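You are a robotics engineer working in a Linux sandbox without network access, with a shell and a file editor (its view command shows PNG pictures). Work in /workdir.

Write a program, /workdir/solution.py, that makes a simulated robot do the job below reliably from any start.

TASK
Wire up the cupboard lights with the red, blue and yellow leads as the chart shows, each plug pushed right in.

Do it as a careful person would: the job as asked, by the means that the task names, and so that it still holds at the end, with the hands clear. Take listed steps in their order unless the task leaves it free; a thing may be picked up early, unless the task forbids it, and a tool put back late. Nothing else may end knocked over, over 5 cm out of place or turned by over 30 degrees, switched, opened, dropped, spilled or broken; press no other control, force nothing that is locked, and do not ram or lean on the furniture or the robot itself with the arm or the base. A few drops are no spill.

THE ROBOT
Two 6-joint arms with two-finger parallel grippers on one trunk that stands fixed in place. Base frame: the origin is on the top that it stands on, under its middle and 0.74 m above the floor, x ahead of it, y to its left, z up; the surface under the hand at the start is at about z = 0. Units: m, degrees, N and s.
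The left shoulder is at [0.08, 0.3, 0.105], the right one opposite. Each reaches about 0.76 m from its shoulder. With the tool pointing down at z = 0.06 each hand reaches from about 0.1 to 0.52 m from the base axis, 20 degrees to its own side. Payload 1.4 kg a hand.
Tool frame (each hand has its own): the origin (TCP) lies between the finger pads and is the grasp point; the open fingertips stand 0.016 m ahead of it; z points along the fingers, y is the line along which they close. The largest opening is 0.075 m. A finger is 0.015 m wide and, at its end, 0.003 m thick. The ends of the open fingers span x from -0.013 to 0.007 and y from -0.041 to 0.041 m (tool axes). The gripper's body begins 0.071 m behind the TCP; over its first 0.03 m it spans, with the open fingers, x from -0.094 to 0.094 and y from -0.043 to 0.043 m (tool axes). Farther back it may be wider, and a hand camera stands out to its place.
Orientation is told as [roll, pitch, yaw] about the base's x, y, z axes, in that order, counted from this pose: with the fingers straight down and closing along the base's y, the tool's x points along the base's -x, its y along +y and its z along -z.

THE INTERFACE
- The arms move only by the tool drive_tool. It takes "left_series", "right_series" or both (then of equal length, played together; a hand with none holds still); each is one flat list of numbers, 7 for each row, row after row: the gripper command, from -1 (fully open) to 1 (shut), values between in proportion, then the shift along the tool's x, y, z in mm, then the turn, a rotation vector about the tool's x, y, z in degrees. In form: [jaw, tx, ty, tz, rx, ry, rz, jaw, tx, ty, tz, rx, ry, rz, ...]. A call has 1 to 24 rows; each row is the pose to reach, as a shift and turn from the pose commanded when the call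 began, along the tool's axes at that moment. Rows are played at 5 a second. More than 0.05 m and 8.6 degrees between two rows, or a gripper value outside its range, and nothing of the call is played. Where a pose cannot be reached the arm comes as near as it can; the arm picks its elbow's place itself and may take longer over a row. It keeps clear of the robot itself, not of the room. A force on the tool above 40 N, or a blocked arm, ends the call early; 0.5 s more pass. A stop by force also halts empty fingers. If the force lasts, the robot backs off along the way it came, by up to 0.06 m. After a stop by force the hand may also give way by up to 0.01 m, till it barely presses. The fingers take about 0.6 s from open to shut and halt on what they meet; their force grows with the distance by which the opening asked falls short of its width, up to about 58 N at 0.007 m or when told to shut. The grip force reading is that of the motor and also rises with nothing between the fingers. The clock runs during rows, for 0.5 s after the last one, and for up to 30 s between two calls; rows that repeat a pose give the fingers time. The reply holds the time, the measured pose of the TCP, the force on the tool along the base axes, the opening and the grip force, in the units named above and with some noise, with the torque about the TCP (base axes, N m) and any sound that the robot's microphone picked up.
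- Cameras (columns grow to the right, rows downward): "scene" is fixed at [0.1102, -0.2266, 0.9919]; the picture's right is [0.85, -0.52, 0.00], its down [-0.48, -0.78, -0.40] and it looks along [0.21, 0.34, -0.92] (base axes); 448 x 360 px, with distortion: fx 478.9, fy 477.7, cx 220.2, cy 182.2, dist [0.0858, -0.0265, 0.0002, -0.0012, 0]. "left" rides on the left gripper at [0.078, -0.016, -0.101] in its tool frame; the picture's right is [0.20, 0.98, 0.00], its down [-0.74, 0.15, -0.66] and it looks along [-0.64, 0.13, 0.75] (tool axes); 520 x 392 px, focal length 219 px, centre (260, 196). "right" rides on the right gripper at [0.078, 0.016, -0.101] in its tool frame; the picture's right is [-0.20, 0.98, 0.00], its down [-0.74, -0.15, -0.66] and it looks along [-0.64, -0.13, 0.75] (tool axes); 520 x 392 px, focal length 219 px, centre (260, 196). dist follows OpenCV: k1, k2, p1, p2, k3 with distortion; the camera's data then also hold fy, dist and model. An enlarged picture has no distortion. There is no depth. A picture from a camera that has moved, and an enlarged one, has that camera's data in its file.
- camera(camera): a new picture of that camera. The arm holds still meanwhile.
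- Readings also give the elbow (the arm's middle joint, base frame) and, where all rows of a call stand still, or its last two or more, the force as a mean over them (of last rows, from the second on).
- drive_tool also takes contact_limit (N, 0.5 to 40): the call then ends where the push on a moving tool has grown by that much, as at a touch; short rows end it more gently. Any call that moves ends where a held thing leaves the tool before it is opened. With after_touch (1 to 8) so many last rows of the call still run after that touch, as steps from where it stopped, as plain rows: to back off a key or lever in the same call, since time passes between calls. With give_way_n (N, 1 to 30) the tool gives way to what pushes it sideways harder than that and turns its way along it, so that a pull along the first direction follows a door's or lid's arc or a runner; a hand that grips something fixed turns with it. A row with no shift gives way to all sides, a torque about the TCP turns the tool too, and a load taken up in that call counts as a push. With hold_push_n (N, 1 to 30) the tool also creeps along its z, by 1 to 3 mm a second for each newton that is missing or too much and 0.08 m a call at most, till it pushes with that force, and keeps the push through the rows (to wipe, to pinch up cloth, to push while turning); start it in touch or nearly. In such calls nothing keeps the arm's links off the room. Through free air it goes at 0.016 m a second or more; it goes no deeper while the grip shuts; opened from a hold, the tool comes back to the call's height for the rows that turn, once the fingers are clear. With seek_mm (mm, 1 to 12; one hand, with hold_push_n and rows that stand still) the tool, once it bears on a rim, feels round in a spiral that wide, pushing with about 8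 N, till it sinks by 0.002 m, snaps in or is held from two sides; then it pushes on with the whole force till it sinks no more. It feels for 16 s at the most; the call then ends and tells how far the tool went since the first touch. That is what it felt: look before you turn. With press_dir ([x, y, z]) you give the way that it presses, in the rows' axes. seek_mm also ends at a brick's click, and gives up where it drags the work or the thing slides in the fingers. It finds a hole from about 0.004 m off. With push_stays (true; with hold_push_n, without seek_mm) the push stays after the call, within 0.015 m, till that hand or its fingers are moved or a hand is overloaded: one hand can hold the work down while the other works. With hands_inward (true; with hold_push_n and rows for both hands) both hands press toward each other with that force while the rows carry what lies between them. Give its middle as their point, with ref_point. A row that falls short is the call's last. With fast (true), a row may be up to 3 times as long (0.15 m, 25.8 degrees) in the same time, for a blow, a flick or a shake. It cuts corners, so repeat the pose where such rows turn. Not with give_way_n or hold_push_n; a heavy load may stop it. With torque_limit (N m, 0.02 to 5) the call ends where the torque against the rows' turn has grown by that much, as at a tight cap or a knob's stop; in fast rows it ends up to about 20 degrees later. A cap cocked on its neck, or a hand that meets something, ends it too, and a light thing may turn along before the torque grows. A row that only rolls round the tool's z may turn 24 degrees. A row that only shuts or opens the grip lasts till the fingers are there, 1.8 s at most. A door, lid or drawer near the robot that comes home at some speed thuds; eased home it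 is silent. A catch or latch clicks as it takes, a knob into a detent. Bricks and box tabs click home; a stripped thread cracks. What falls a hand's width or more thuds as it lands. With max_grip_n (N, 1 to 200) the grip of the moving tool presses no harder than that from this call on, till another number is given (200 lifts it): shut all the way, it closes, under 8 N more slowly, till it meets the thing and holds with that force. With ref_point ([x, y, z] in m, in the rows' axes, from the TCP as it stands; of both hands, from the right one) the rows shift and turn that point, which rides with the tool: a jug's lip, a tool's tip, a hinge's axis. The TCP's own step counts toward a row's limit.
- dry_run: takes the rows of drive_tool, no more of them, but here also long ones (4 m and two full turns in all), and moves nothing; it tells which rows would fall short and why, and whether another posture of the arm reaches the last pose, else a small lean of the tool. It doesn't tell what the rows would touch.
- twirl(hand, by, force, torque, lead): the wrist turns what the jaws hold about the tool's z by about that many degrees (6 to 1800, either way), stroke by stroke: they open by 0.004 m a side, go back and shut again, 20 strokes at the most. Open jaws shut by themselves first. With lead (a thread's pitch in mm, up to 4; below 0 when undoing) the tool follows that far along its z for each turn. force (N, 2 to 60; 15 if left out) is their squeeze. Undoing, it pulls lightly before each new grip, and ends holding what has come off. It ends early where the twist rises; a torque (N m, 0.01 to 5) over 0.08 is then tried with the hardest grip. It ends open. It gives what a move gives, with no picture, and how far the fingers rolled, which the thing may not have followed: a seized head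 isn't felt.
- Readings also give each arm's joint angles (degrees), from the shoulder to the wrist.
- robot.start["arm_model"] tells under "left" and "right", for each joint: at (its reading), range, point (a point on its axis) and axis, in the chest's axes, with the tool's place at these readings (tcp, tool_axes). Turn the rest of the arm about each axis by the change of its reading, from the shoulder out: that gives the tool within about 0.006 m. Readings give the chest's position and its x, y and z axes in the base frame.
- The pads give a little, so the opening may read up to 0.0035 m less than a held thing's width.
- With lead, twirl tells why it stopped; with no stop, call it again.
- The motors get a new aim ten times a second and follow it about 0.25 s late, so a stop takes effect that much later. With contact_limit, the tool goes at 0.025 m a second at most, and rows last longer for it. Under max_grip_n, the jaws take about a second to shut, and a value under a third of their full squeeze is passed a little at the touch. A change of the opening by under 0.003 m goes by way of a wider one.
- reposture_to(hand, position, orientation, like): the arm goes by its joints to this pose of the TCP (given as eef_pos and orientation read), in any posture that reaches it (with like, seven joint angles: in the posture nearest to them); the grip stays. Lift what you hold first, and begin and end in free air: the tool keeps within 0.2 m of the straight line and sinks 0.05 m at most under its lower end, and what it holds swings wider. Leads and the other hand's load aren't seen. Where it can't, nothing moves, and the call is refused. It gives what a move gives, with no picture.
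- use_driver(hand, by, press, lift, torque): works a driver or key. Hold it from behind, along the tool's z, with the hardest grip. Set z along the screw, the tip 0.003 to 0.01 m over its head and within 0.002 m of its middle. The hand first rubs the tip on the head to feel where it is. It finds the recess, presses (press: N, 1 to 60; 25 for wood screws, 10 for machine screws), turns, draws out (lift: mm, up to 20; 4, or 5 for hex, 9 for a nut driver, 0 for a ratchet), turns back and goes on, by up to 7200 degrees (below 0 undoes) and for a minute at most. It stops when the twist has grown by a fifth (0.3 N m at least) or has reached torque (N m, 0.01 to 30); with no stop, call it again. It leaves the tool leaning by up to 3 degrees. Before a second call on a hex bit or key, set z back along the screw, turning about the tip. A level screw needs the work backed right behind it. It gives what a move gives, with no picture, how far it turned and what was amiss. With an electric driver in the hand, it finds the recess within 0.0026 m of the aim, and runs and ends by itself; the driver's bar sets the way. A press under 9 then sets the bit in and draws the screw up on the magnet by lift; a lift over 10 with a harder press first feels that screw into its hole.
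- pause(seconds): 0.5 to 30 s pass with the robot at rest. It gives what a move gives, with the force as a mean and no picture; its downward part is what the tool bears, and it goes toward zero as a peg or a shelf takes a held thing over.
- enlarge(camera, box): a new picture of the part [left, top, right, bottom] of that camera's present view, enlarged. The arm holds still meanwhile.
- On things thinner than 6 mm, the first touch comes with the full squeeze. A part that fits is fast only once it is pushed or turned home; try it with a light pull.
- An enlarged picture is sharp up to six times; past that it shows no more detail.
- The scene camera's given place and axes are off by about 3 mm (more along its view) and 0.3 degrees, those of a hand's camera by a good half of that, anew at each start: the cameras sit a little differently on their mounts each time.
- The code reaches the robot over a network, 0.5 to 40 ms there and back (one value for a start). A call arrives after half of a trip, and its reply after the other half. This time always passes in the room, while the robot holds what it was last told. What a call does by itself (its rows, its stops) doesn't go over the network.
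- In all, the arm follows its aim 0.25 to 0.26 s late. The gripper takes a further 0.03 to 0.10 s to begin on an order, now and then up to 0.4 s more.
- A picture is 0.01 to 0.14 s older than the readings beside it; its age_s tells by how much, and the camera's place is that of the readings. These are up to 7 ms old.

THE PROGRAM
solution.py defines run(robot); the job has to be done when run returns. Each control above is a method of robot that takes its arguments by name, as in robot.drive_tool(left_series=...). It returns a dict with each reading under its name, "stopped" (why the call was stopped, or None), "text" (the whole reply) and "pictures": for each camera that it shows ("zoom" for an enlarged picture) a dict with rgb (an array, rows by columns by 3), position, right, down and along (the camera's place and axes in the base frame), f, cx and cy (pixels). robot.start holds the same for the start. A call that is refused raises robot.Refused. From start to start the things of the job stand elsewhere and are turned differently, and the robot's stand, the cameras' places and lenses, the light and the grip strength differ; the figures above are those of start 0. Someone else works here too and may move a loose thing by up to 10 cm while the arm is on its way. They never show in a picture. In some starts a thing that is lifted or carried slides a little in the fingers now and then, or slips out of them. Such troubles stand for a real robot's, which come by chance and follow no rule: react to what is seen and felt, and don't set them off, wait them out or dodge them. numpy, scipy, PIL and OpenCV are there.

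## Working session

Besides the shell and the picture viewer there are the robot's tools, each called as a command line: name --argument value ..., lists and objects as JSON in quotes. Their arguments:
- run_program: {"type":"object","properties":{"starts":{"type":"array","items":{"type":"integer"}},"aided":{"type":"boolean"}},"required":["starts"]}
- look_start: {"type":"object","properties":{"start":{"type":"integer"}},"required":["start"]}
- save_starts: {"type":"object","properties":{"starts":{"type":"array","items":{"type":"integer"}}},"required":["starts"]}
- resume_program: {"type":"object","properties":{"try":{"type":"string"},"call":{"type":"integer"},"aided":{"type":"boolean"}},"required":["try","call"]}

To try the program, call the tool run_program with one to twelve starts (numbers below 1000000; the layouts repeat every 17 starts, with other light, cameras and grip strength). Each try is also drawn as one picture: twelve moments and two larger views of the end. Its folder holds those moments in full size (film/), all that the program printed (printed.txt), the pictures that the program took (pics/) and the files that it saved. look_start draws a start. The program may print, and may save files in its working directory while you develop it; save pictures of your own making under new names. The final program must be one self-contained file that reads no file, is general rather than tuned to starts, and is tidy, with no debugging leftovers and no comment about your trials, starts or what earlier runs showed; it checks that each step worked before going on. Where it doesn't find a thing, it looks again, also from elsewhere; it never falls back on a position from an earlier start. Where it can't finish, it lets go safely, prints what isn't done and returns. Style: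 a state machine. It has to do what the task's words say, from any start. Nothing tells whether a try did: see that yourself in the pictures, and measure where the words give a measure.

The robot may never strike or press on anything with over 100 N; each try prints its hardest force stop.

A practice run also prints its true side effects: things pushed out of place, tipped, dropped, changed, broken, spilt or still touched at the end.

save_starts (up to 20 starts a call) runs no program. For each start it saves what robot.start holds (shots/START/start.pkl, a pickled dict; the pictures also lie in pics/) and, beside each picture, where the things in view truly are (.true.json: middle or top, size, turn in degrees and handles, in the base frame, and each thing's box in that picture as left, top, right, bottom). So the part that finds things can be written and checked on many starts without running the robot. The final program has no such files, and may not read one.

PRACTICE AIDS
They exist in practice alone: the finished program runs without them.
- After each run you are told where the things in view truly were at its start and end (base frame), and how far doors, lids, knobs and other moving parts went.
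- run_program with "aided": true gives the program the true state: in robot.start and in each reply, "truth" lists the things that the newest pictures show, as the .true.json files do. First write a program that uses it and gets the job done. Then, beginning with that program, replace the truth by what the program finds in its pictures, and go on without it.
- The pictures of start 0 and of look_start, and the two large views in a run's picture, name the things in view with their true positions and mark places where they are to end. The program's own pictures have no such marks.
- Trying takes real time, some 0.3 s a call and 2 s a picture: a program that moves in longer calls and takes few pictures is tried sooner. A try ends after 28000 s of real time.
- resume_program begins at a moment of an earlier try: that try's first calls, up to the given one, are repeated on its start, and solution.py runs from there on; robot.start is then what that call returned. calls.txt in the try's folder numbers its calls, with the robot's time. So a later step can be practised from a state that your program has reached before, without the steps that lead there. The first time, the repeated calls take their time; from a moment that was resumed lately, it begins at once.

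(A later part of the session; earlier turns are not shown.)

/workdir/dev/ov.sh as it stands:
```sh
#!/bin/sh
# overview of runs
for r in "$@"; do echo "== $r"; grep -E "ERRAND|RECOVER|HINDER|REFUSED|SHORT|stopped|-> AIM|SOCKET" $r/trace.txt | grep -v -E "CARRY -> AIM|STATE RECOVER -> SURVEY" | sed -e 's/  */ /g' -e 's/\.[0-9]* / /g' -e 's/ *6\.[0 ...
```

```bash
cd /workdir && ls && wc -l src/* && dev/ov.sh runs/016_* | head -120
```

```text
dev
mk.sh
pics
runs
shots
solution.py
src
start0
v
  129 src/a_geom.py
  219 src/b_board.py
  175 src/c_plug.py
  163 src/d_bench.py
  252 src/e_arm.py
  237 src/f_plan.py
  369 src/g_job.py
 1544 total
== runs/016_start40
7 ERRAND blue switch OUT right plug [ -61 -107] h-4 open 32 spot [ -48 -144] h0
27 ERRAND red switch IN right plug [-66 -47] h-38 open 32 
75 ERRAND red driver OUT left plug [-41 138] h35 open 32 
223 ERRAND yellow light B LINK right plug [ -71 -288] h1 open 18 pitch 0 pinch [-186 -250 0 ] h-60 tail 121 spot [-177 -163] h23
246 ERRAND blue switch OUT right plug [ -49 -144] h-3 open 32 
303 ERRAND blue light B IN right plug [ -44 -255] h-29 open 32 
356 ERRAND yellow light B LINK right plug [-178 -217] h-4 open 32 
407 ERRAND yellow light A IN left plug [-110 206] h-11 open 32 pitch 8 spot [-48 234] h0
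427 ERRAND yellow light A IN left plug [-48 233] h1 open 32 
== runs/016_start42
15 ERRAND yellow light B LINK right plug [ -75 -154] h-17 open 32 spot [-144 -210] h0
45 ERRAND blue switch OUT right plug [-39 -98] h2 open 32 spot [ -48 -138] h0
73 ERRAND red switch IN right plug [-83 -34] h-35 open 32 
99 STATE AIM -> AIM
142 ERRAND red driver OUT left plug [-50 141] h40 open 32 
198 ERRAND blue switch OUT right plug [ -51 -138] h-1 open 32 
252 ERRAND blue light B IN right plug [ -18 -232] h-6 open 32 
306 ERRAND yellow light B LINK right plug [-145 -216] h-12 open 32 
377 ERRAND yellow light A IN left plug [ 27 286] h13 open 18 pitch 0 pinch [-51 210 0 ] h46 tail 110 spot [-64 234] h0
396 ERRAND yellow light A IN left plug [-78 204] h-34 open 32 
== runs/016_start44
132 ERRAND yellow light B LINK right plug [ -19 -268] h-1 open 18 pitch 0 pinch [-120 -194 0 ] h86 tail 126 spot [-144 -240] h0
158 ERRAND blue light B IN right plug [ -30 -133] h-10 open 32 spot [ -48 -198] h0
185 ERRAND blue switch OUT right plug [-69 -80] h24 open 32 spot [ -48 -138] h0
212 ERRAND red switch IN right plug [-148 -61] h-45 open 32 pitch 8 spot [-56 -78] h0
233 ERRAND red switch IN right plug [-54 -80] h-14 open 32 
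279 ERRAND red driver OUT left plug [-76 154] h53 open 24 
325 ERRAND blue switch OUT right plug [ -51 -140] h-1 open 32 
371 ERRAND blue light B IN right plug [ -20 -233] h-7 open 32 
419 ERRAND yellow light B LINK right plug [-146 -258] h-31 open 28 
465 ERRAND yellow light A IN left plug [-44 217] h35 open 32 
== runs/016_start45
10 ERRAND yellow light B LINK right plug [ 7 -269] h-3 open 18 pitch 0 pinch [ -81 -240 0 ] h-51 tail 93 spot [-144 -240] h0
18 drive r [ -81 -241 -0.5] [ 0 0 -51.3] gap 3 stopped in row 2 (right hand): the held thing left the tool
19 drive r [ -81 -241 -0.4] [ -0 0 -51.2] gap 3 stopped in row 3 (right hand): the held thing left the tool
31 ERRAND blue switch OUT right plug [ -56 -103] h4 open 32 spot [ -48 -144] h0
51 ERRAND red switch IN right plug [-73 -24] h-24 open 32 
97 ERRAND red driver OUT left plug [-96 149] h57 open 32 
145 ERRAND blue switch OUT right plug [ -54 -147] h-5 open 32 
193 ERRAND blue light B IN right plug [ -28 -247] h-19 open 32 
239 ERRAND yellow light B LINK right plug [-148 -247] h-1 open 32 
285 ERRAND yellow light A IN left plug [-12 225] h6 open 32 
== runs/016_start46
7 ERRAND yellow light B LINK right plug [ -85 -224] h-7 open 32 spot [-144 -234] h0
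30 ERRAND blue light B IN right plug [ -83 -178] h3 open 32 spot [ -48 -198] h0
52 ERRAND blue switch OUT right plug [-102 -75] h38 open 32 spot [ -56 -138] h0
76 ERRAND red switch IN right plug [-29 -25] h-12 open 32 
122 ERRAND red driver OUT left plug [-94 149] h56 open 32 
170 ERRAND blue switch OUT right plug [ -60 -137] h-0 open 32 
216 ERRAND blue light B IN right plug [ -18 -232] h-6 open 32 
261 STATE LET_GO -> TAKE_IN_SOCKET
267 STATE TAKE_IN_SOCKET -> PUSH
289 ERRAND yellow light B LINK right plug [-141 -236] h-5 open 32 
315 STATE AIM -> AIM
330 STATE AIM -> AIM
345 STATE AIM -> AIM
360 STATE AIM -> AIM
402 ERRAND yellow light A IN left plug [-62 272] h15 open 18 pitch 0 pinch [-138 240 0 ] h47 tail 82 spot [-48 234] h0
410 drive l [-139 240 1.1] [ 0 0 47 ] gap 2 stopped in row 2 (left hand): the held thing left the tool
421 ERRAND yellow light A IN left plug [-50 248] h10 open 32 
== runs/016_start47
7 ERRAND yellow light B LINK right plug [ -37 -218] h-7 open 32 spot [-144 -228] h0
29 ERRAND blue light B IN right plug [ -39 -116] h-14 open 32 spot [ -48 -198] h0
51 ERRAND blue switch OUT right plug [-74 -91] h17 open 32 spot [ -48 -138] h0
71 ERRAND red switch IN right plug [-113 -58] h-29 open 32 
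143 ERRAND red driver OUT right plug [-113 148] h60 open 18 pitch 0 pinch [-98 -32 0 ] h-58 tail 182 spot [-52 45] h46
162 ERRAND red driver OUT left plug [-98 53] h54 open 32 
210 ERRAND blue switch OUT right plug [ -52 -141] h-2 open 32 
256 ERRAND blue light B IN right plug [ -20 -228] h-4 open 32 
302 ERRAND yellow light B LINK right plug [-143 -234] h-14 open 32 
359 ERRAND yellow light A IN left plug [-17 277] h13 open 18 pitch 0 pinch [-114 222 0 ] h59 tail 112 spot [-32 234] h0
367 drive l [-114 223 -0.1] [ 0 -0 58.5] gap 3 stopped in row 2 (left hand): the held thing left the tool
378 ERRAND yellow light A IN left plug [-40 255] h11 open 21 
440 STATE INSPECT -> TAKE_IN_SOCKET
446 STATE TAKE_IN_SOCKET -> PUSH
== runs/016_start48
65 ERRAND yellow light B LINK right plug [ -30 -259] h11 open 18 pitch 0 pinch [-148 -241 0 ] h-34 tail 120 spot [-169 -139] h23
90 ERRAND blue switch OUT right plug [-27 -99] h-16 open 32 spot [ -40 -132] h0
119 ERRAND red switch IN right plug [-80 -37] h-25 open 32 pitch 8 spot [-48 -78] h0
144 ERRAND red switch IN right plug [-44 -75] h-7 open 32 
195 ERRAND red driver OUT left plug [-93 149] h55 open 32 
246 ERRAND blue switch OUT right plug [ -44 -129] h-3 open 32 
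297 ERRAND blue light B IN right plug [ -26 -243] h-15 open 32 
350 ERRAND yellow light B LINK right plug [-167 -182] h3 open 32 
377 STATE AIM -> AIM
416 ERRAND yellow light A IN left plug [-145 228] h6 open 32 pitch 8 spot [-48 234] h0
436 ERRAND yellow light A IN left plug [-50 236] h2 open 32 
== runs/016_start49
150 ERRAND yellow light B LINK right plug [ -33 -273] h4 open 18 pitch 0 pinch [-150 -241 0 ] h-72 tail 121 spot [ -32 -240] h0
181 ERRAND yellow light B LINK right plug [ -59 -287] h-29 open 18 pitch 0 pinch [-128 -238 0 ] h-69 tail 84 spot [-160 -234] h0
189 drive r [-128 -238 -1.7] [ -0 0 -68.6] gap 2 stopped in row 2 (right hand): the held thing left the tool
202 ERRAND blue switch OUT right plug [ -63 -108] h-2 open 32 spot [ -48 -144] h0
224 ERRAND red switch IN right plug [-123 -56] h-51 open 32 pitch 8 spot [-48 -78] h0
248 ERRAND red switch IN right plug [-46 -82] h-12 open 32 
274 STATE AIM -> AIM
309 ERRAND red driver OUT left plug [-39 131] h31 open 32 
357 ERRAND blue switch OUT right plug [ -53 -146] h-3 open 32 
403 ERRAND blue light B IN right plug [ -43 -255] h-27 open 32 
455 ERRAND yellow light A IN left plug [-98 217] h-5 open 32 pitch 8 spot [-48 234] h0
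475 ERRAND yellow light A IN left plug [-50 232] h0 open 32 
523 ERRAND yellow light B LINK right plug [-168 -262] h-24 open 32 
== runs/016_start50
7 ERRAND red switch IN right plug [ -74 -149] h-12 open 32 spot [-48 -72] h0
30 ERRAND blue switch OUT right plug [-65 -99] h24 open 32 spot [ -48 -138] h0
50 ERRAND red switch IN right plug [-50 -70] h15 open 32 
100 ERRAND red driver OUT left plug [-134 80] h34 open 32 
149 ERRAND blue switch OUT right plug [ -49 -137] h2 open 32 
195 ERRAND blue light B IN right plug [ -28 -202] h15 open 32 
243 ERRAND yellow light B LINK right plug [-162 -250] h-19 open 32 
291 ERRAND yellow light A IN left plug [-32 227] h-8 open 32 
```

```bash
cd /workdir && cat src/g_job.py
```

```text
# ---------------------------------------------------------------- the job

BOARD_AHEAD = Pose([-0.38, -0.06, 0])  # the search for the board begins at arm's length ahead of the base
LOOKOUTS = (  # for the left hand, mirrored for the right: x, y, z in mm, then yaw and pitch in degrees
    (-110, 160, 160, 0, -8),
    (-190, 130, 150, -10, 0),
    (-80, 240, 160, 0, -10),
)
PARKING = (-90, 245, 160, 0, -10)
CARRYING_HEIGHT = 50 * MM
SURVEYS, MISHAPS = 50, 25  # at the most


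class State(Enum):
    FIND_BOARD = auto()
    SURVEY = auto()
    PLAN = auto()
    TAKE_LEAD = auto()
    LAY_LEAD = auto()
    TAKE_PLUG = auto()
    LAY_PLUG = auto()
    CARRY = auto()
    AIM = auto()
    PUSH = auto()
    LET_GO = auto()
    TAKE_IN_SOCKET = auto()
    INSPECT = auto()
    RECOVER = auto()
    FINISH = auto()
    DONE = auto()


def station(arm, x, y, z, yaw, pitch):
    return Pose(np.array([x, y * arm.outward, z]) * MM, pointing(yaw * arm.outward * DEG, pitch * DEG))


class Job:
    """The state machine: each state is a method that returns the next state."""

    def __init__(self, robot):
        self.robot = robot
        self.calibration = Calibration(BOARD_AHEAD)
        self.arms = [Arm(robot, hand, self.calibration) for hand in HANDS]
        self.sighted = set()  # the arms whose cameras have had a good view of the board
        self.seated = {}  # socket: colour
        self.tries = Counter()
        self.planner = self.errand = None

    def run(self):
        state = State.FIND_BOARD
        while state is not State.DONE:
            self.tries[state] += 1
            try:
                state = getattr(self, state.name.lower())()
            except (Hindered, self.robot.Refused):
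                state = State.RECOVER if self.tries[State.RECOVER] < MISHAPS else State.FINISH

    @property
    def colour(self):
        """The first lead that isn't plugged in at both ends."""
        return next((colour for colour, sockets in LEADS.items() if not set(sockets) <= set(self.seated)), None)

    # ---- looking

    def find_board(self):
        pictures = [arm.picture for arm in self.arms]
        for lookout in LOOKOUTS:
            for shift in product((0, 70 * MM, -70 * MM), repeat=2):
                self.calibration.reset(BOARD_AHEAD.shifted([*shift, 0]))
                if max([arm.view(picture).marks for arm, picture in zip(self.arms, pictures)]) >= 7:
                    return State.SURVEY
            self.calibration.reset(BOARD_AHEAD)
            for arm in self.arms:
                arm.travel(station(arm, *lookout))
            pictures = [self.robot.camera(camera=hand)["pictures"][hand] for hand in HANDS]
        print("The board was not found.")
        return State.FINISH

    def survey(self):
        """Looks at the bench from one lookout after another, till all loose plugs are found."""
        if self.colour is None:
            return State.INSPECT
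        if self.tries[State.SURVEY] > SURVEYS:
            return State.FINISH
        self.errand, views, stuck = None, [], self.tries["stuck"]
        for lookout in np.add(LOOKOUTS, (-10 * stuck, 5 * stuck, -8 * stuck, 0, 0)):
            for arm in self.arms:
                arm.opening = WIDEST
                with suppress(Hindered):
                    arm.travel(station(arm, *lookout))
                view = arm.look()
                if view.marks >= 6:
                    self.sighted.add(arm)
                views += [view] if arm in self.sighted else []
            self.planner = Planner(self.arms, Bench(views, self.seated), self.tries)
            plugs = sum(end.plug is not None for end in self.planner.loose.values())
            if len(self.sighted) == 2 and plugs + len(self.seated) == 2 * len(LEADS) and not stuck:
                break
        return State.PLAN

    def plan(self):
        self.errand = self.planner.next_errand() if len(self.sighted) == 2 else None
        if self.errand is None:
            self.tries["stuck"] += 1
            for socket in LEADS[self.colour]:
                self.tries[socket, "grasp"] = 0
            return State.SURVEY if self.tries["stuck"] < 4 else State.FINISH
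        self.tries["stuck"] = 0
        self.make_way(self.errand.arm)
        self.errand.arm.opening = self.errand.opening
        return State.TAKE_LEAD if self.errand.pinch else State.TAKE_PLUG

    def make_way(self, arm):
        """Parks the other arm, and brings this one to where it can turn freely."""
        for each, place in ((self.arms[1 - arm.side], PARKING), (arm, LOOKOUTS[0])):
            if norm(each.pose.p - station(each, *place).p) > 15 * MM:
                each.travel(station(each, *place))

    # ---- shifting an end by its lead

    def take_lead(self):
        errand, arm = self.errand, self.errand.arm
        self.tries[errand.socket, "pinch"] += 1
        pinch = errand.pinch
        arm.travel(fingers_at(pinch.p + Z * 90 * MM, pinch.heading))
        for height in (40 * MM, 12 * MM):
            arm.move(fingers_at(pinch.p + Z * height, pinch.heading))
            pinch = follow_lead(arm.look(), errand.colour, pinch)
            if pinch is None:
                return State.RECOVER
        arm.move(fingers_at(pinch.p - Z * 2 * MM, pinch.heading), stride=3 * MM)
        with suppress(Slipped):  # a lead that settles between the pads is reported as lost
            arm.grip(LEAD_GRIP)
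        with suppress(Slipped):
            arm.grip(LEAD_GRIP)
        return State.LAY_LEAD if arm.gap < 9 * MM else State.RECOVER

    def lay_lead(self):
        """Lifts the lead just enough to take the weight off its plug, and draws it to the spot."""
        errand, arm = self.errand, self.errand.arm
        self.count_shift()
        last = errand.laid_at(errand.spot)
        lift = Z * np.clip(0.4 * norm(errand.pinch.p - errand.plug.p), 22 * MM, 50 * MM)
        for goal in (arm.pose.shifted(lift), last.shifted(lift), last):
            for _ in range(4):
                with suppress(Slipped):
                    arm.move(goal, stride=10 * MM, rest=1)
                    break
        self.open_and_rise(14 * MM)
        return State.SURVEY

    def count_shift(self):
        self.tries[self.errand.socket, "shift"] += 1
        self.tries[self.errand.socket, "grasp"] = 0

    # ---- handling a plug

    def take_plug(self):
        errand, arm = self.errand, self.errand.arm
        self.tries[errand.socket, "grasp"] += 1
        plug = errand.plug
        arm.travel(grasp(plug, errand.pitch).shifted(Z * 90 * MM))
        for height in np.array([42, 14, 0, 10, 0]) * MM:
            arm.move(grasp(plug, errand.pitch).shifted(Z * height), stride=25 * MM if height else 4 * MM)
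            plug = follow_plug(arm.look(), errand.colour, plug) or (plug if height < 12 * MM else None)
            if plug is None:
                return State.RECOVER
            miss = (grasp(plug, errand.pitch) @ FINGERTIP - arm.pose @ FINGERTIP) @ plug.R
            if np.all(abs(miss) < np.array([2.3, 3.5, 2.5]) * MM):
                break
        if not self.close_on(plug):
            return State.RECOVER
        return State.LAY_PLUG if errand.spot else State.CARRY

    def close_on(self, plug):
        """Grips a plug. Returns whether its body is squarely between the fingers."""
        errand, arm = self.errand, self.errand.arm
        errand.held = arm.pose.inverse() @ plug
        arm.grip(0)
        if abs(arm.gap - 12 * MM) < 1.8 * MM and self.measure_hold(GRIPPED)[0] > 0.35:
            return True
        errand.held = None
        return False

    def measure_hold(self, freedom):
        """Finds the plug in the fingers. Returns how well it fits and how it has stepped."""
        errand, arm = self.errand, self.errand.arm
        view = arm.zoom(arm.pose @ errand.held @ MIDDLE, 110)
        expected = arm.pose @ errand.held
        plug, share = locate_plug(view, errand.colour, expected, freedom, 6 * MM, -arm.outward)
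        errand.held = arm.pose.inverse() @ plug
        return share, expected.step_to(plug)

    def hold_is_good(self):
        """Whether the plug, wherever it may have slid in the fingers, is still held well enough to be pushed in."""
        share, step = self.measure_hold(CARRIED)
        if share < 0.6 or norm(step[:3]) > MM or norm(step[3:]) > 3 * DEG:
            share, _ = self.measure_hold(SLID)
        tool, best = self.errand.held.inverse(), grasp(Pose(np.zeros(3)))
        slide, tilt = tool @ FINGERTIP - best @ FINGERTIP, tool.step_to(best)[3:]
        return share > 0.5 and np.all(abs(slide[::2]) < 5 * MM) and norm(tilt) < 10 * DEG

    def lay_plug(self):
        errand, arm = self.errand, self.errand.arm
        last, here = errand.laid_at(errand.spot), arm.pose
        lifted = last.shifted(Z * (CARRYING_HEIGHT - PLUG_WIDTH / 2))
        arm.move(Pose([*here.p[:2], lifted.p[2]], here.R), lifted, last.shifted(Z * 14 * MM), stride=18 * MM)
        arm.look()
        arm.move(last.shifted(Z * 0.5 * MM))
        self.count_shift()
        self.open_and_rise(24 * MM)
        return State.SURVEY

    def open_and_rise(self, opening, height=90 * MM):
        arm, self.errand.held = self.errand.arm, None
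        arm.grip(opening)
        arm.travel(arm.pose.shifted(Z * 25 * MM), arm.pose.shifted(Z * (height - arm.pose.p[2] + 16 * MM)))

    def tip_at(self, depth, rise=0.0):
        """The tool's pose with the held plug in line with its socket and the pin's tip at this depth."""
        return Pose(socket_place(self.errand.socket) + X * depth + Z * rise - TIP) @ self.errand.held.inverse()

    def carry(self):
        """Brings the plug before its socket, high enough to pass over the leads that are plugged in."""
        errand, arm = self.errand, self.errand.arm
        plug, home = arm.pose @ errand.held, socket_place(errand.socket)
        height = CARRYING_HEIGHT if abs(plug.p[1] - home[1]) > 60 * MM else home[2] + 3 * MM
        drawn_back = Pose([min(plug.p[0], -40 * MM), plug.p[1], height], plug.R) @ errand.held.inverse()
        ready = self.tip_at(-32 * MM, height - home[2])
        arm.move(arm.pose.shifted(Z * (height - plug.p[2])), drawn_back, ready, self.tip_at(-22 * MM, MM), stride=14 * MM)
        self.tries[errand.socket, "aim"] = 0
        return State.AIM

    def tip_miss(self):
        """Where the held plug's tip is, from the mouth of its socket."""
        return self.errand.arm.pose @ self.errand.held @ TIP - socket_place(self.errand.socket)

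    def aim(self):
        """Leads the pin into the mouth of its socket, with a look after each step."""
        errand, arm = self.errand, self.errand.arm
        self.tries[errand.socket, "aim"] += 1
        if self.tries[errand.socket, "aim"] > 6:
            return State.RECOVER
        arm.look()
        arm.move(self.tip_at(-14 * MM))
        arm.look()
        for depth in np.array([-8, -4, -1, 1.5]) * MM:
            if depth in (-8 * MM, -1 * MM) and not self.hold_is_good():
                return State.RECOVER
            arm.nudge(errand.held @ TIP, socket_place(errand.socket) + X * depth, free=depth < 0)
            arm.look()
        return State.PUSH if norm(self.tip_miss()[1:]) < 1.2 * MM else self.back_off()

    def back_off(self):
        self.errand.arm.ease(self.errand.arm.joints)
        self.errand.arm.move(self.tip_at(-22 * MM), stride=8 * MM)
        return State.AIM

    def push(self):
        """Pushes along the pin ever harder, keeping the plug straight, till it snaps in."""
        errand, arm = self.errand, self.errand.arm
        tip, axes = errand.held @ TIP, self.tip_at(0).R
        trim, errand.snapped = arm.aim - arm.joints, False
        for count, force in enumerate((2, 5, 8, 11, 14, 19, 24)):
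            straight = arm.readings_at(Pose(arm.pose @ tip - axes @ tip, axes))
            trim = trim + (0.6 * (straight - arm.joints) if count else 0)
            centring = -self.tip_miss() * (0, 1, 1) * 0.3 / MM
            with suppress(Hindered):
                arm.ease(straight + trim + arm.load(tip, X * force + centring), rest=3)
            errand.snapped, stopped = "snap" in arm.reply.get("heard", ""), arm.reply["stopped"]
            arm.look()
            if errand.snapped or (self.tip_miss()[0] > PIN_LENGTH - MM and force >= 14):
                return State.LET_GO
            if stopped or norm(self.tip_miss()[1:]) > 2.5 * MM:
                break
        return State.LET_GO if self.tip_miss()[0] > PIN_LENGTH / 2 else self.back_off()

    def let_go(self):
        errand, arm = self.errand, self.errand.arm
        arm.ease(arm.joints)
        errand.held = None
        arm.grip(24 * MM)
        arm.move(arm.pose.shifted(Z * 40 * MM - X * 8 * MM))
        return self.check_socket() or self.go_on()

    def go_on(self):
        self.open_and_rise(24 * MM, 110 * MM)
        return State.SURVEY

    def check_socket(self):
        """Looks at the plug in the errand's socket. Returns None if it is right in, else the state that mends it."""
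        errand, arm = self.errand, self.errand.arm
        home = Pose(socket_place(errand.socket))
        self.seated.pop(errand.socket, None)
        mended = self.tries[errand.socket, "again"]
        for shift in ((0, 0, 0), (-15, 0, 15), (5, -10 * arm.outward, 15)):
            if any(shift):
                arm.move(grasp(home).shifted((Z * 40 + shift) * MM))
            arm.look()
            plug, share = locate_plug(arm.zoom(home @ MIDDLE, 110), errand.colour, home, SOCKETED, 8 * MM)
            if share > 0.55 and plug.p[0] > -(0.7 + 0.3 * min(mended, 2)) * MM:
                self.seated[errand.socket] = errand.colour
                return None
            if share > 0.55 and any(shift) and mended < 4:
                errand.plug = plug
                return State.TAKE_IN_SOCKET
        if errand.snapped and 0.3 < share <= 0.55:
            self.seated[errand.socket] = errand.colour
            return None
        return self.go_on()

    def take_in_socket(self):
        """Takes hold of a plug that stands out of its socket."""
        errand, arm = self.errand, self.errand.arm
        self.tries[errand.socket, "again"] += 1
        for height in (14 * MM, 0):
            arm.move(grasp(errand.plug).shifted(Z * height - X * 2 * MM))
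            arm.look()
        self.tries[errand.socket, "aim"] = 0
        return State.PUSH if self.close_on(errand.plug) else State.RECOVER

    # ---- ending

    def inspect(self):
        """Checks that no plug has been drawn out since it went in."""
        for socket in sorted(self.seated, key=SOCKETS.get):
            arm, above = self.planner.arms_for(socket)[0], grasp(Pose(socket_place(socket))).shifted(Z * 45 * MM - X * 8 * MM)
            if self.errand.arm is not arm:
                self.open_and_rise(24 * MM, 110 * MM)
                self.make_way(arm)
            self.errand = Errand(lead_of(socket), socket, arm, snapped=True)
            arm.opening = 24 * MM
            arm.travel(above)
            if mending := self.check_socket():
                return mending
        return State.FINISH

    def recover(self):
        """After a mishap: puts down a plug that is still held, or else lets go where the hand is."""
        errand = self.errand
        if errand is None:
            return State.SURVEY if self.sighted else State.FIND_BOARD
        arm, held, errand.held = errand.arm, errand.held, None
        if held and arm.gap > 3 * MM:
            arm.ease(arm.joints)
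            if arm.pose.p[2] > 30 * MM and (arm.pose @ held).p[0] > -30 * MM:
                arm.move(arm.pose.shifted(-X * 30 * MM))
            errand.spot = errand.spot or self.planner.free_spot(errand, End(errand.plug @ MIDDLE, errand.plug, None))[0]
            if errand.spot:
                return State.LAY_PLUG
        self.open_and_rise(errand.opening, max(90 * MM, arm.pose.p[2]))
        return State.SURVEY

    def finish(self):
        for arm in self.arms:
            try:
                arm.grip(max(arm.opening, 24 * MM))
                arm.travel(Pose([*arm.pose.p[:2], max(arm.pose.p[2], 120 * MM)], arm.pose.R), station(arm, *PARKING))
            except (Hindered, self.robot.Refused):
                print(f"The {arm.hand} arm could not be parked.")
        missing = [f"{colour} lead in {socket}" for colour, sockets in LEADS.items() for socket in sockets if socket not in self.seated]
        print("Not done: " + ", ".join(missing) if missing else "All six plugs are pushed right in.")
        return State.DONE


def run(robot):
    Job(robot).run()
```

```bash
cd /workdir && cat src/a_geom.py src/b_board.py
```

```text
"""Wires up the cupboard lights: a state machine that finds the leads and plugs them in by the chart."""

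from collections import Counter, namedtuple
from contextlib import suppress
from dataclasses import dataclass
from enum import Enum, auto
from itertools import chain, islice, product

import cv2
import numpy as np
from scipy.sparse import csgraph
from scipy.spatial import cKDTree
from scipy.spatial.transform import Rotation

MM = 1e-3
DEG = np.pi / 180
X, Y, Z = np.eye(3)
HANDS = ("left", "right")


# ---------------------------------------------------------------- geometry

def turn(vector):
    return cv2.Rodrigues(np.asarray(vector, float))[0]


def turn_vector(matrix):
    return Rotation.from_matrix(matrix).as_rotvec()


def skew(v):
    return np.array([[0, -v[2], v[1]], [v[2], 0, -v[0]], [-v[1], v[0], 0]])


def norm(v):
    return np.linalg.norm(v, axis=-1)


def wrap(angle):
    return (angle + np.pi) % (2 * np.pi) - np.pi


def resample(line, spacing):
    """Evenly spaced points along a line."""
    way = np.r_[0, np.cumsum(norm(np.diff(line, axis=0)))]
    return np.array([np.interp(np.arange(0, way[-1] + 1e-9, spacing), way, c) for c in line.T]).T


def pointing(yaw=0.0, pitch=0.0, roll=0.0):
    """Tool axes, counted from fingers straight down; a negative pitch points them ahead."""
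    return turn(Z * yaw) @ turn(Y * pitch) @ turn(X * roll) @ np.diag([-1.0, 1.0, -1.0])


class Pose:
    """A place p and axes R. A step is a shift and a turn about p, both in the outer frame."""

    def __init__(self, p, R=np.eye(3)):
        self.p, self.R = np.array(p, float), np.array(R, float)

    def __matmul__(self, other):
        if isinstance(other, Pose):
            return Pose(self.p + self.R @ other.p, self.R @ other.R)
        return self.p + np.asarray(other, float) @ self.R.T

    def inverse(self):
        return Pose(-self.p @ self.R, self.R.T)

    def shifted(self, shift):
        return Pose(self.p + shift, self.R)

    def stepped(self, step):
        return Pose(self.p + step[:3], turn(step[3:]) @ self.R)

    def step_to(self, other):
        return np.r_[other.p - self.p, turn_vector(other.R @ self.R.T)]

    @property
    def heading(self):
        return np.arctan2(self.R[1, 0], self.R[0, 0])


class View:
    """A picture and the pose of the camera that took it."""

    def __init__(self, picture, pose):
        self.rgb = picture["rgb"].astype(np.float32)
        self.gray = self.rgb.mean(axis=2)
        self.f = picture["f"]
        self.centre = np.array([picture["cx"], picture["cy"]])
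        self.size = np.array(self.gray.shape[::-1])
        self.pose = pose
        self.marks = 0
        self.tints = {}

    def depth(self, points):
        return (points - self.pose.p) @ self.pose.R[:, 2]

    def project(self, points):
        d = (points - self.pose.p) @ self.pose.R
        return self.centre + self.f * d[..., :2] / np.maximum(d[..., 2:], MM)

    def hit(self, pixels, height):
        """Where the rays of these pixels meet a level plane; far away where they don't."""
        flat = (np.asarray(pixels, float) - self.centre) / self.f
        rays = np.concatenate([flat, np.ones_like(flat[..., :1])], axis=-1) @ self.pose.R.T
        return self.pose.p + rays * (height - self.pose.p[2]) / np.minimum(rays[..., 2:], -1e-3)

    def sample(self, image, pixels):
        at = (pixels - 0.5).astype(np.float32)
        return cv2.remap(image, at[..., 0], at[..., 1], cv2.INTER_LINEAR, borderMode=cv2.BORDER_REPLICATE)

    def shows(self, pixels, margin=0):
        return np.all((pixels > margin) & (pixels < self.size - margin), axis=-1)

    def slope(self, point):
        """How a point's pixel changes as the point shifts."""
        d = (point - self.pose.p) @ self.pose.R
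        return self.f / d[2] * np.array([[1, 0, -d[0] / d[2]], [0, 1, -d[1] / d[2]]]) @ self.pose.R.T

    def camera_slope(self, point):
        """How a point's pixel changes as the camera steps."""
        slope = self.slope(point)
        return np.hstack([-slope, slope @ skew(point - self.pose.p)])


def camera_pose(picture):
    axes = np.array([picture["right"], picture["down"], picture["along"]], float).T
    return Pose(picture["position"], Rotation.from_matrix(axes).as_matrix())


# ---------------------------------------------------------------- the board
# All planning is done in the board's frame: x = 0 is the plane of the socket faces, +x leads
# into the sockets, y runs along the board to the left and z = 0 is the bench. Sizes are in mm.

SOCKET_HEIGHT = 31.0
SOCKETS = {
    "light A IN": 234.0, "light A LINK": 198.0, "driver OUT": 87.0, "switch IN": -81.0,
    "switch AUX": -113.0, "switch OUT": -145.0, "light B IN": -199.0, "light B LINK": -235.0,
}
CHART = (
    ("red", "driver OUT", "switch IN"),
    ("blue", "switch OUT", "light B IN"),
    ("yellow", "light B LINK", "light A IN"),
)
BOARD_BOXES = np.array([  # lowest and highest corner of the plank and of what stands on it
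    [[-3, -260, 0], [103, 260, 20]],
    [[0, 180, 20], [90, 252, 45]],
    [[0, 64, 20], [60, 144, 49]],
    [[0, -161, 20], [48, -65, 45]],
    [[0, -253, 20], [90, -181, 45]],
]) * MM
DOTS = 10  # per mm, in the drawings of the marks


def socket_place(name):
    return np.array([0.0, SOCKETS[name], SOCKET_HEIGHT]) * MM


def arc(x, y, rx, ry, start, end):
    angles = np.linspace(start, end, 17) * DEG
    return list(zip(x + rx * np.cos(angles), y + ry * np.sin(angles)))


def stem(x):
    return [(x, -0.2), (x, 1.2)]


LETTERS = {  # width and strokes, in letter heights
    "A": (1.050, [[(.1, -.1), (.49, 1)], [(.56, 1), (.95, -.1)], [(.3, .335), (.75, .335)]]),
    "B": (1.050, [stem(.2), [(.2, .93), *arc(.58, .725, .24, .205, 90, -90), (.2, .52)],
                  [*arc(.62, .295, .26, .225, 90, -90), (.2, .07)]]),
    "C": (1.050, [arc(.56, .5, .4, .43, 35, 325)]),
    "H": (1.050, [stem(.2), stem(.85), [(.2, .51), (.85, .51)]]),
    "I": (0.404, [stem(.2)]),
    "K": (1.050, [stem(.2), [(.28, .42), (.98, 1.12)], [(.48, .55), (1, -.1)]]),
    "L": (0.888, [[(.2, 1.2), (.2, .07), (.76, .07)]]),
    "N": (1.050, [stem(.19), stem(.86), [(.25, 1), (.8, 0)]]),
    "O": (1.131, [arc(.565, .5, .4, .43, 0, 360)]),
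    "S": (0.969, [arc(.48, .73, .29, .2, 20, 270) + arc(.49, .29, .32, .22, 90, -165)]),
    "T": (0.888, [[(.444, -.2), (.444, .93)], [(.1, .93), (.79, .93)]]),
    "U": (1.050, [[(.19, 1.2), *arc(.525, .38, .335, .31, 180, 360), (.86, 1.2)]]),
    "W": (1.372, [[(.08, 1.1), (.35, 0), (.686, .95), (1.02, 0), (1.29, 1.1)]]),
    "X": (0.969, [[(.06, -.1), (.87, 1.1)], [(.1, 1.1), (.91, -.1)]]),
}


def draw_word(word, height):
    size = height * DOTS
    length = sum(LETTERS[c][0] for c in word) * size
    image = np.zeros((int(size + 4 * DOTS), int(length + 2 * DOTS)), np.uint8)
    middle = (np.array(image.shape[::-1]) - 1) / 2
    pen = middle + [-length / 2, size / 2]
    for letter in word:
        width, strokes = LETTERS[letter]
        lines = [np.round((np.array(s) * [size, -size] + pen) * 16).astype(np.int32) for s in strokes]
        cv2.polylines(image, lines, False, 255, round(0.18 * size), cv2.LINE_AA, 4)
        pen = pen + [width * size, 0]
    band = np.clip(size / 2 + 0.5 - abs(np.arange(len(image)) - middle[1]), 0, 1)
    return image * band[:, None] / 255


def grid(half):
    steps = (np.arange(2 * half * DOTS) + 0.5) / DOTS - half
    return np.meshgrid(steps, -steps)


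def draw_disc(radius, half):
    return np.clip((radius - np.hypot(*grid(half))) * DOTS + 0.5, 0, 1)


class Mark:
    """A flat pattern on the board, on a top face or (up = Z) on a socket face."""

    def __init__(self, place, image, up=X):
        self.place = np.array(place, float) * MM
        self.image = image.astype(np.float32)
        self.right, self.up = -Y, up

    def find(self, view, reach, least, most=1):
        """Pixels within reach of the expected one that look like the mark, with their scores."""
        sight = view.pose.p - self.place
        expected = view.project(self.place)
        if (sight @ np.cross(self.right, self.up) < 0.22 * norm(sight)
                or view.depth(self.place) < 30 * MM or not view.shows(expected, -reach)):
            return []
        scale = norm(view.project(self.place + MM * np.array([self.right, self.up])) - expected)
        extent = np.array(self.image.shape[::-1]) / DOTS
        if min(extent * scale) < 4.5:
            return []
        size = np.clip(np.round(extent * scale * (1.5 if reach < 12 else 1)), 7, 90).astype(int)
        pitch = extent / size
        blur = 0.9 * DOTS / scale
        pattern = cv2.GaussianBlur(self.image, (0, 0), blur[0], sigmaY=blur[1], borderType=cv2.BORDER_REPLICATE)
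        pattern = cv2.resize(pattern, tuple(size), interpolation=cv2.INTER_AREA)
        border = (np.minimum(reach / scale, 1.3 * reach / scale[0]) / pitch).astype(int) + 2
        across, down = ((np.arange(n + 2 * b) + 0.5 - n / 2 - b) * d for n, b, d in zip(size, border, pitch))
        pixels = view.project(self.place + MM * (across[None, :, None] * self.right - down[:, None, None] * self.up))
        score = cv2.matchTemplate(view.sample(view.gray, pixels), pattern, cv2.TM_CCOEFF_NORMED)
        seen, (w, h) = view.shows(pixels), size - 1
        whole = seen[:-h, :-w] & seen[h:, :-w] & seen[:-h, w:] & seen[h:, w:]
        whole = cv2.erode(whole.astype(np.uint8), np.ones((3, 3)), borderValue=0) > 0
        peaks = whole & (score > least) & (score == cv2.dilate(score, np.ones((5, 5))))
        found = []
        for i, j in sorted(zip(*np.nonzero(peaks)), key=lambda at: -score[at])[:most]:
            offset = (np.array([j, i]) + summit(score[i - 1:i + 2, j - 1:j + 2]) - border) * pitch * MM
            found.append((view.project(self.place + offset[0] * self.right - offset[1] * self.up), score[i, j]))
        return found


def summit(n):
    """Where a 3 by 3 block of values peaks, from its middle."""
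    n = n.astype(float)
    mixed = (n[2, 2] + n[0, 0] - n[0, 2] - n[2, 0]) / 4
    curve = np.array([[n[1, 2] + n[1, 0] - 2 * n[1, 1], mixed], [mixed, n[2, 1] + n[0, 1] - 2 * n[1, 1]]])
    slope = np.array([n[1, 2] - n[1, 0], n[2, 1] - n[0, 1]]) / 2
    return np.clip(-np.linalg.solve(curve - 1e-6 * np.eye(2), slope), -1, 1)


def board_marks():
    marks = [Mark((9.7, 87.2, 48.6), draw_word("OUT", 6.95)), Mark((33.65, -145.8, 44.6), -draw_disc(7.8, 10))]
    words = [("IN", 8.7, (9.7, -80.7, 44.6)), ("AUX", 6.85, (9.7, -112.7, 44.6)),
             ("OUT", 6.95, (9.7, -144.7, 44.6)), ("SWITCH", 5.4, (33.7, -114.1, 44.6))]
    for lamp, y in (("A", 216.0), ("B", -217.0)):
        words += [("IN", 8.7, (9.7, y + 18.3, 44.6)), ("LI", 7.95, (9.7, y - 9.45, 44.6)),
                  ("NK", 7.95, (9.7, y - 23.1, 44.6)), (lamp, 15.2, (56.6, y + 0.2, 40.9))]
    marks += [Mark(place, -draw_word(word, height)) for word, height, place in words]
    hole, rim = draw_disc(3.2, 6), draw_disc(3.9, 6) - draw_disc(3.2, 6)
    looks = {"light": -hole - 0.3 * rim, "switch": -hole + 0.3 * rim, "driver": rim - 0.2 * hole}
    marks += [Mark((0, y, SOCKET_HEIGHT), looks[name.split()[0]], Z) for name, y in SOCKETS.items()]
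    across, up = grid(3)
    marks += [Mark((x, y, 48.4), (across * side > 0) & (up * end > 0))  # corners of the driver's label
              for side, y in ((1, 139.05), (-1, 70.75)) for end, x in ((1, 23.25), (-1, 53.6))]
    return marks


MARKS = board_marks()


def consistent_matches(view, doubt):
    """The best set of matches that a single camera pose explains, and its score."""
    found = []
    for index, mark in enumerate(MARKS):
        if view.depth(mark.place) > 30 * MM:
            slope = view.camera_slope(mark.place)
            reach = min(3 * np.sqrt(np.linalg.eigvalsh(slope @ doubt @ slope.T)[1]) + 3, 130)
            found += [(index, slope, pixel, pixel - view.project(mark.place), score)
                      for pixel, score in mark.find(view, reach, 0.6, 3)]
    if not found:
        return [], 0
    ids, slopes, pixels, errors, scores = map(np.array, zip(*found))
    noise = np.eye(2) * (0.8 + view.f / 500) ** 2
    best, best_total = [], 0
    for k in np.argsort(-scores)[:25]:
        step, rest, chosen, total, free = np.zeros(6), doubt, [], 0, np.ones(len(ids), bool)
        while True:
            scatter = slopes @ rest @ slopes.transpose(0, 2, 1) + noise
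            misses = errors - slopes @ step
            odd = np.einsum("ni,ni->n", misses, np.linalg.solve(scatter, misses[..., None])[..., 0])
            worth = 40 * (scores - 0.5) - odd / 2 - np.log(np.linalg.det(scatter) / np.linalg.det(noise)) / 2
            worth[~free | (odd > 12)] = -99
            if chosen:
                k = worth.argmax()
                if worth[k] < 0:
                    break
            gain = rest @ slopes[k].T @ np.linalg.inv(scatter[k])
            step, rest = step + gain @ misses[k], rest - gain @ slopes[k] @ rest
            chosen.append(k)
            total += worth[k]
            free &= ids != ids[k]
        if total > best_total:
            best, best_total = chosen, total
    return [(MARKS[ids[k]], pixels[k]) for k in best], best_total


def fit_camera(view, matches, expected, doubt):
    """Moves the view's camera to explain the matches; returns their information and gradient."""
    prior = np.linalg.inv(doubt)
    for tolerance in (400, 400, 9, 9, 9, 9):
        information, gradient = np.zeros((6, 6)), np.zeros(6)
        for mark, pixel in matches:
            slope, miss = view.camera_slope(mark.place), pixel - view.project(mark.place)
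            variance = 0.15 ** 2 + (view.f * 0.04 * MM / norm(mark.place - view.pose.p)) ** 2
            weight = 1 / (variance + miss @ miss / tolerance)
            information += weight * slope.T @ slope
            gradient += weight * slope.T @ miss
        step = np.linalg.solve(information + prior, gradient - prior @ expected.step_to(view.pose))
        view.pose = view.pose.stepped(step)
    return information, gradient - information @ step


def sight_board(view, doubt, fewest=4):
    """Corrects the view's pose by the board's marks. Returns what fit_camera does, or None."""
    expected = view.pose
    matches, _ = consistent_matches(view, doubt)
    zoom = max(1, view.f / 400)
    for reach in (4, 2):
        if len(matches) < fewest:
            break
        fit_camera(view, matches, expected, doubt)
        matches = [(mark, pixel) for mark in MARKS for pixel, _ in mark.find(view, reach * zoom, 0.78)]
    if len(matches) >= fewest:
        result = fit_camera(view, matches, expected, doubt)
        view.marks = sum(norm(pixel - view.project(mark.place)) < 0.8 * zoom for mark, pixel in matches)
        if view.marks >= fewest:
            return result
    view.pose = expected
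    return None
```

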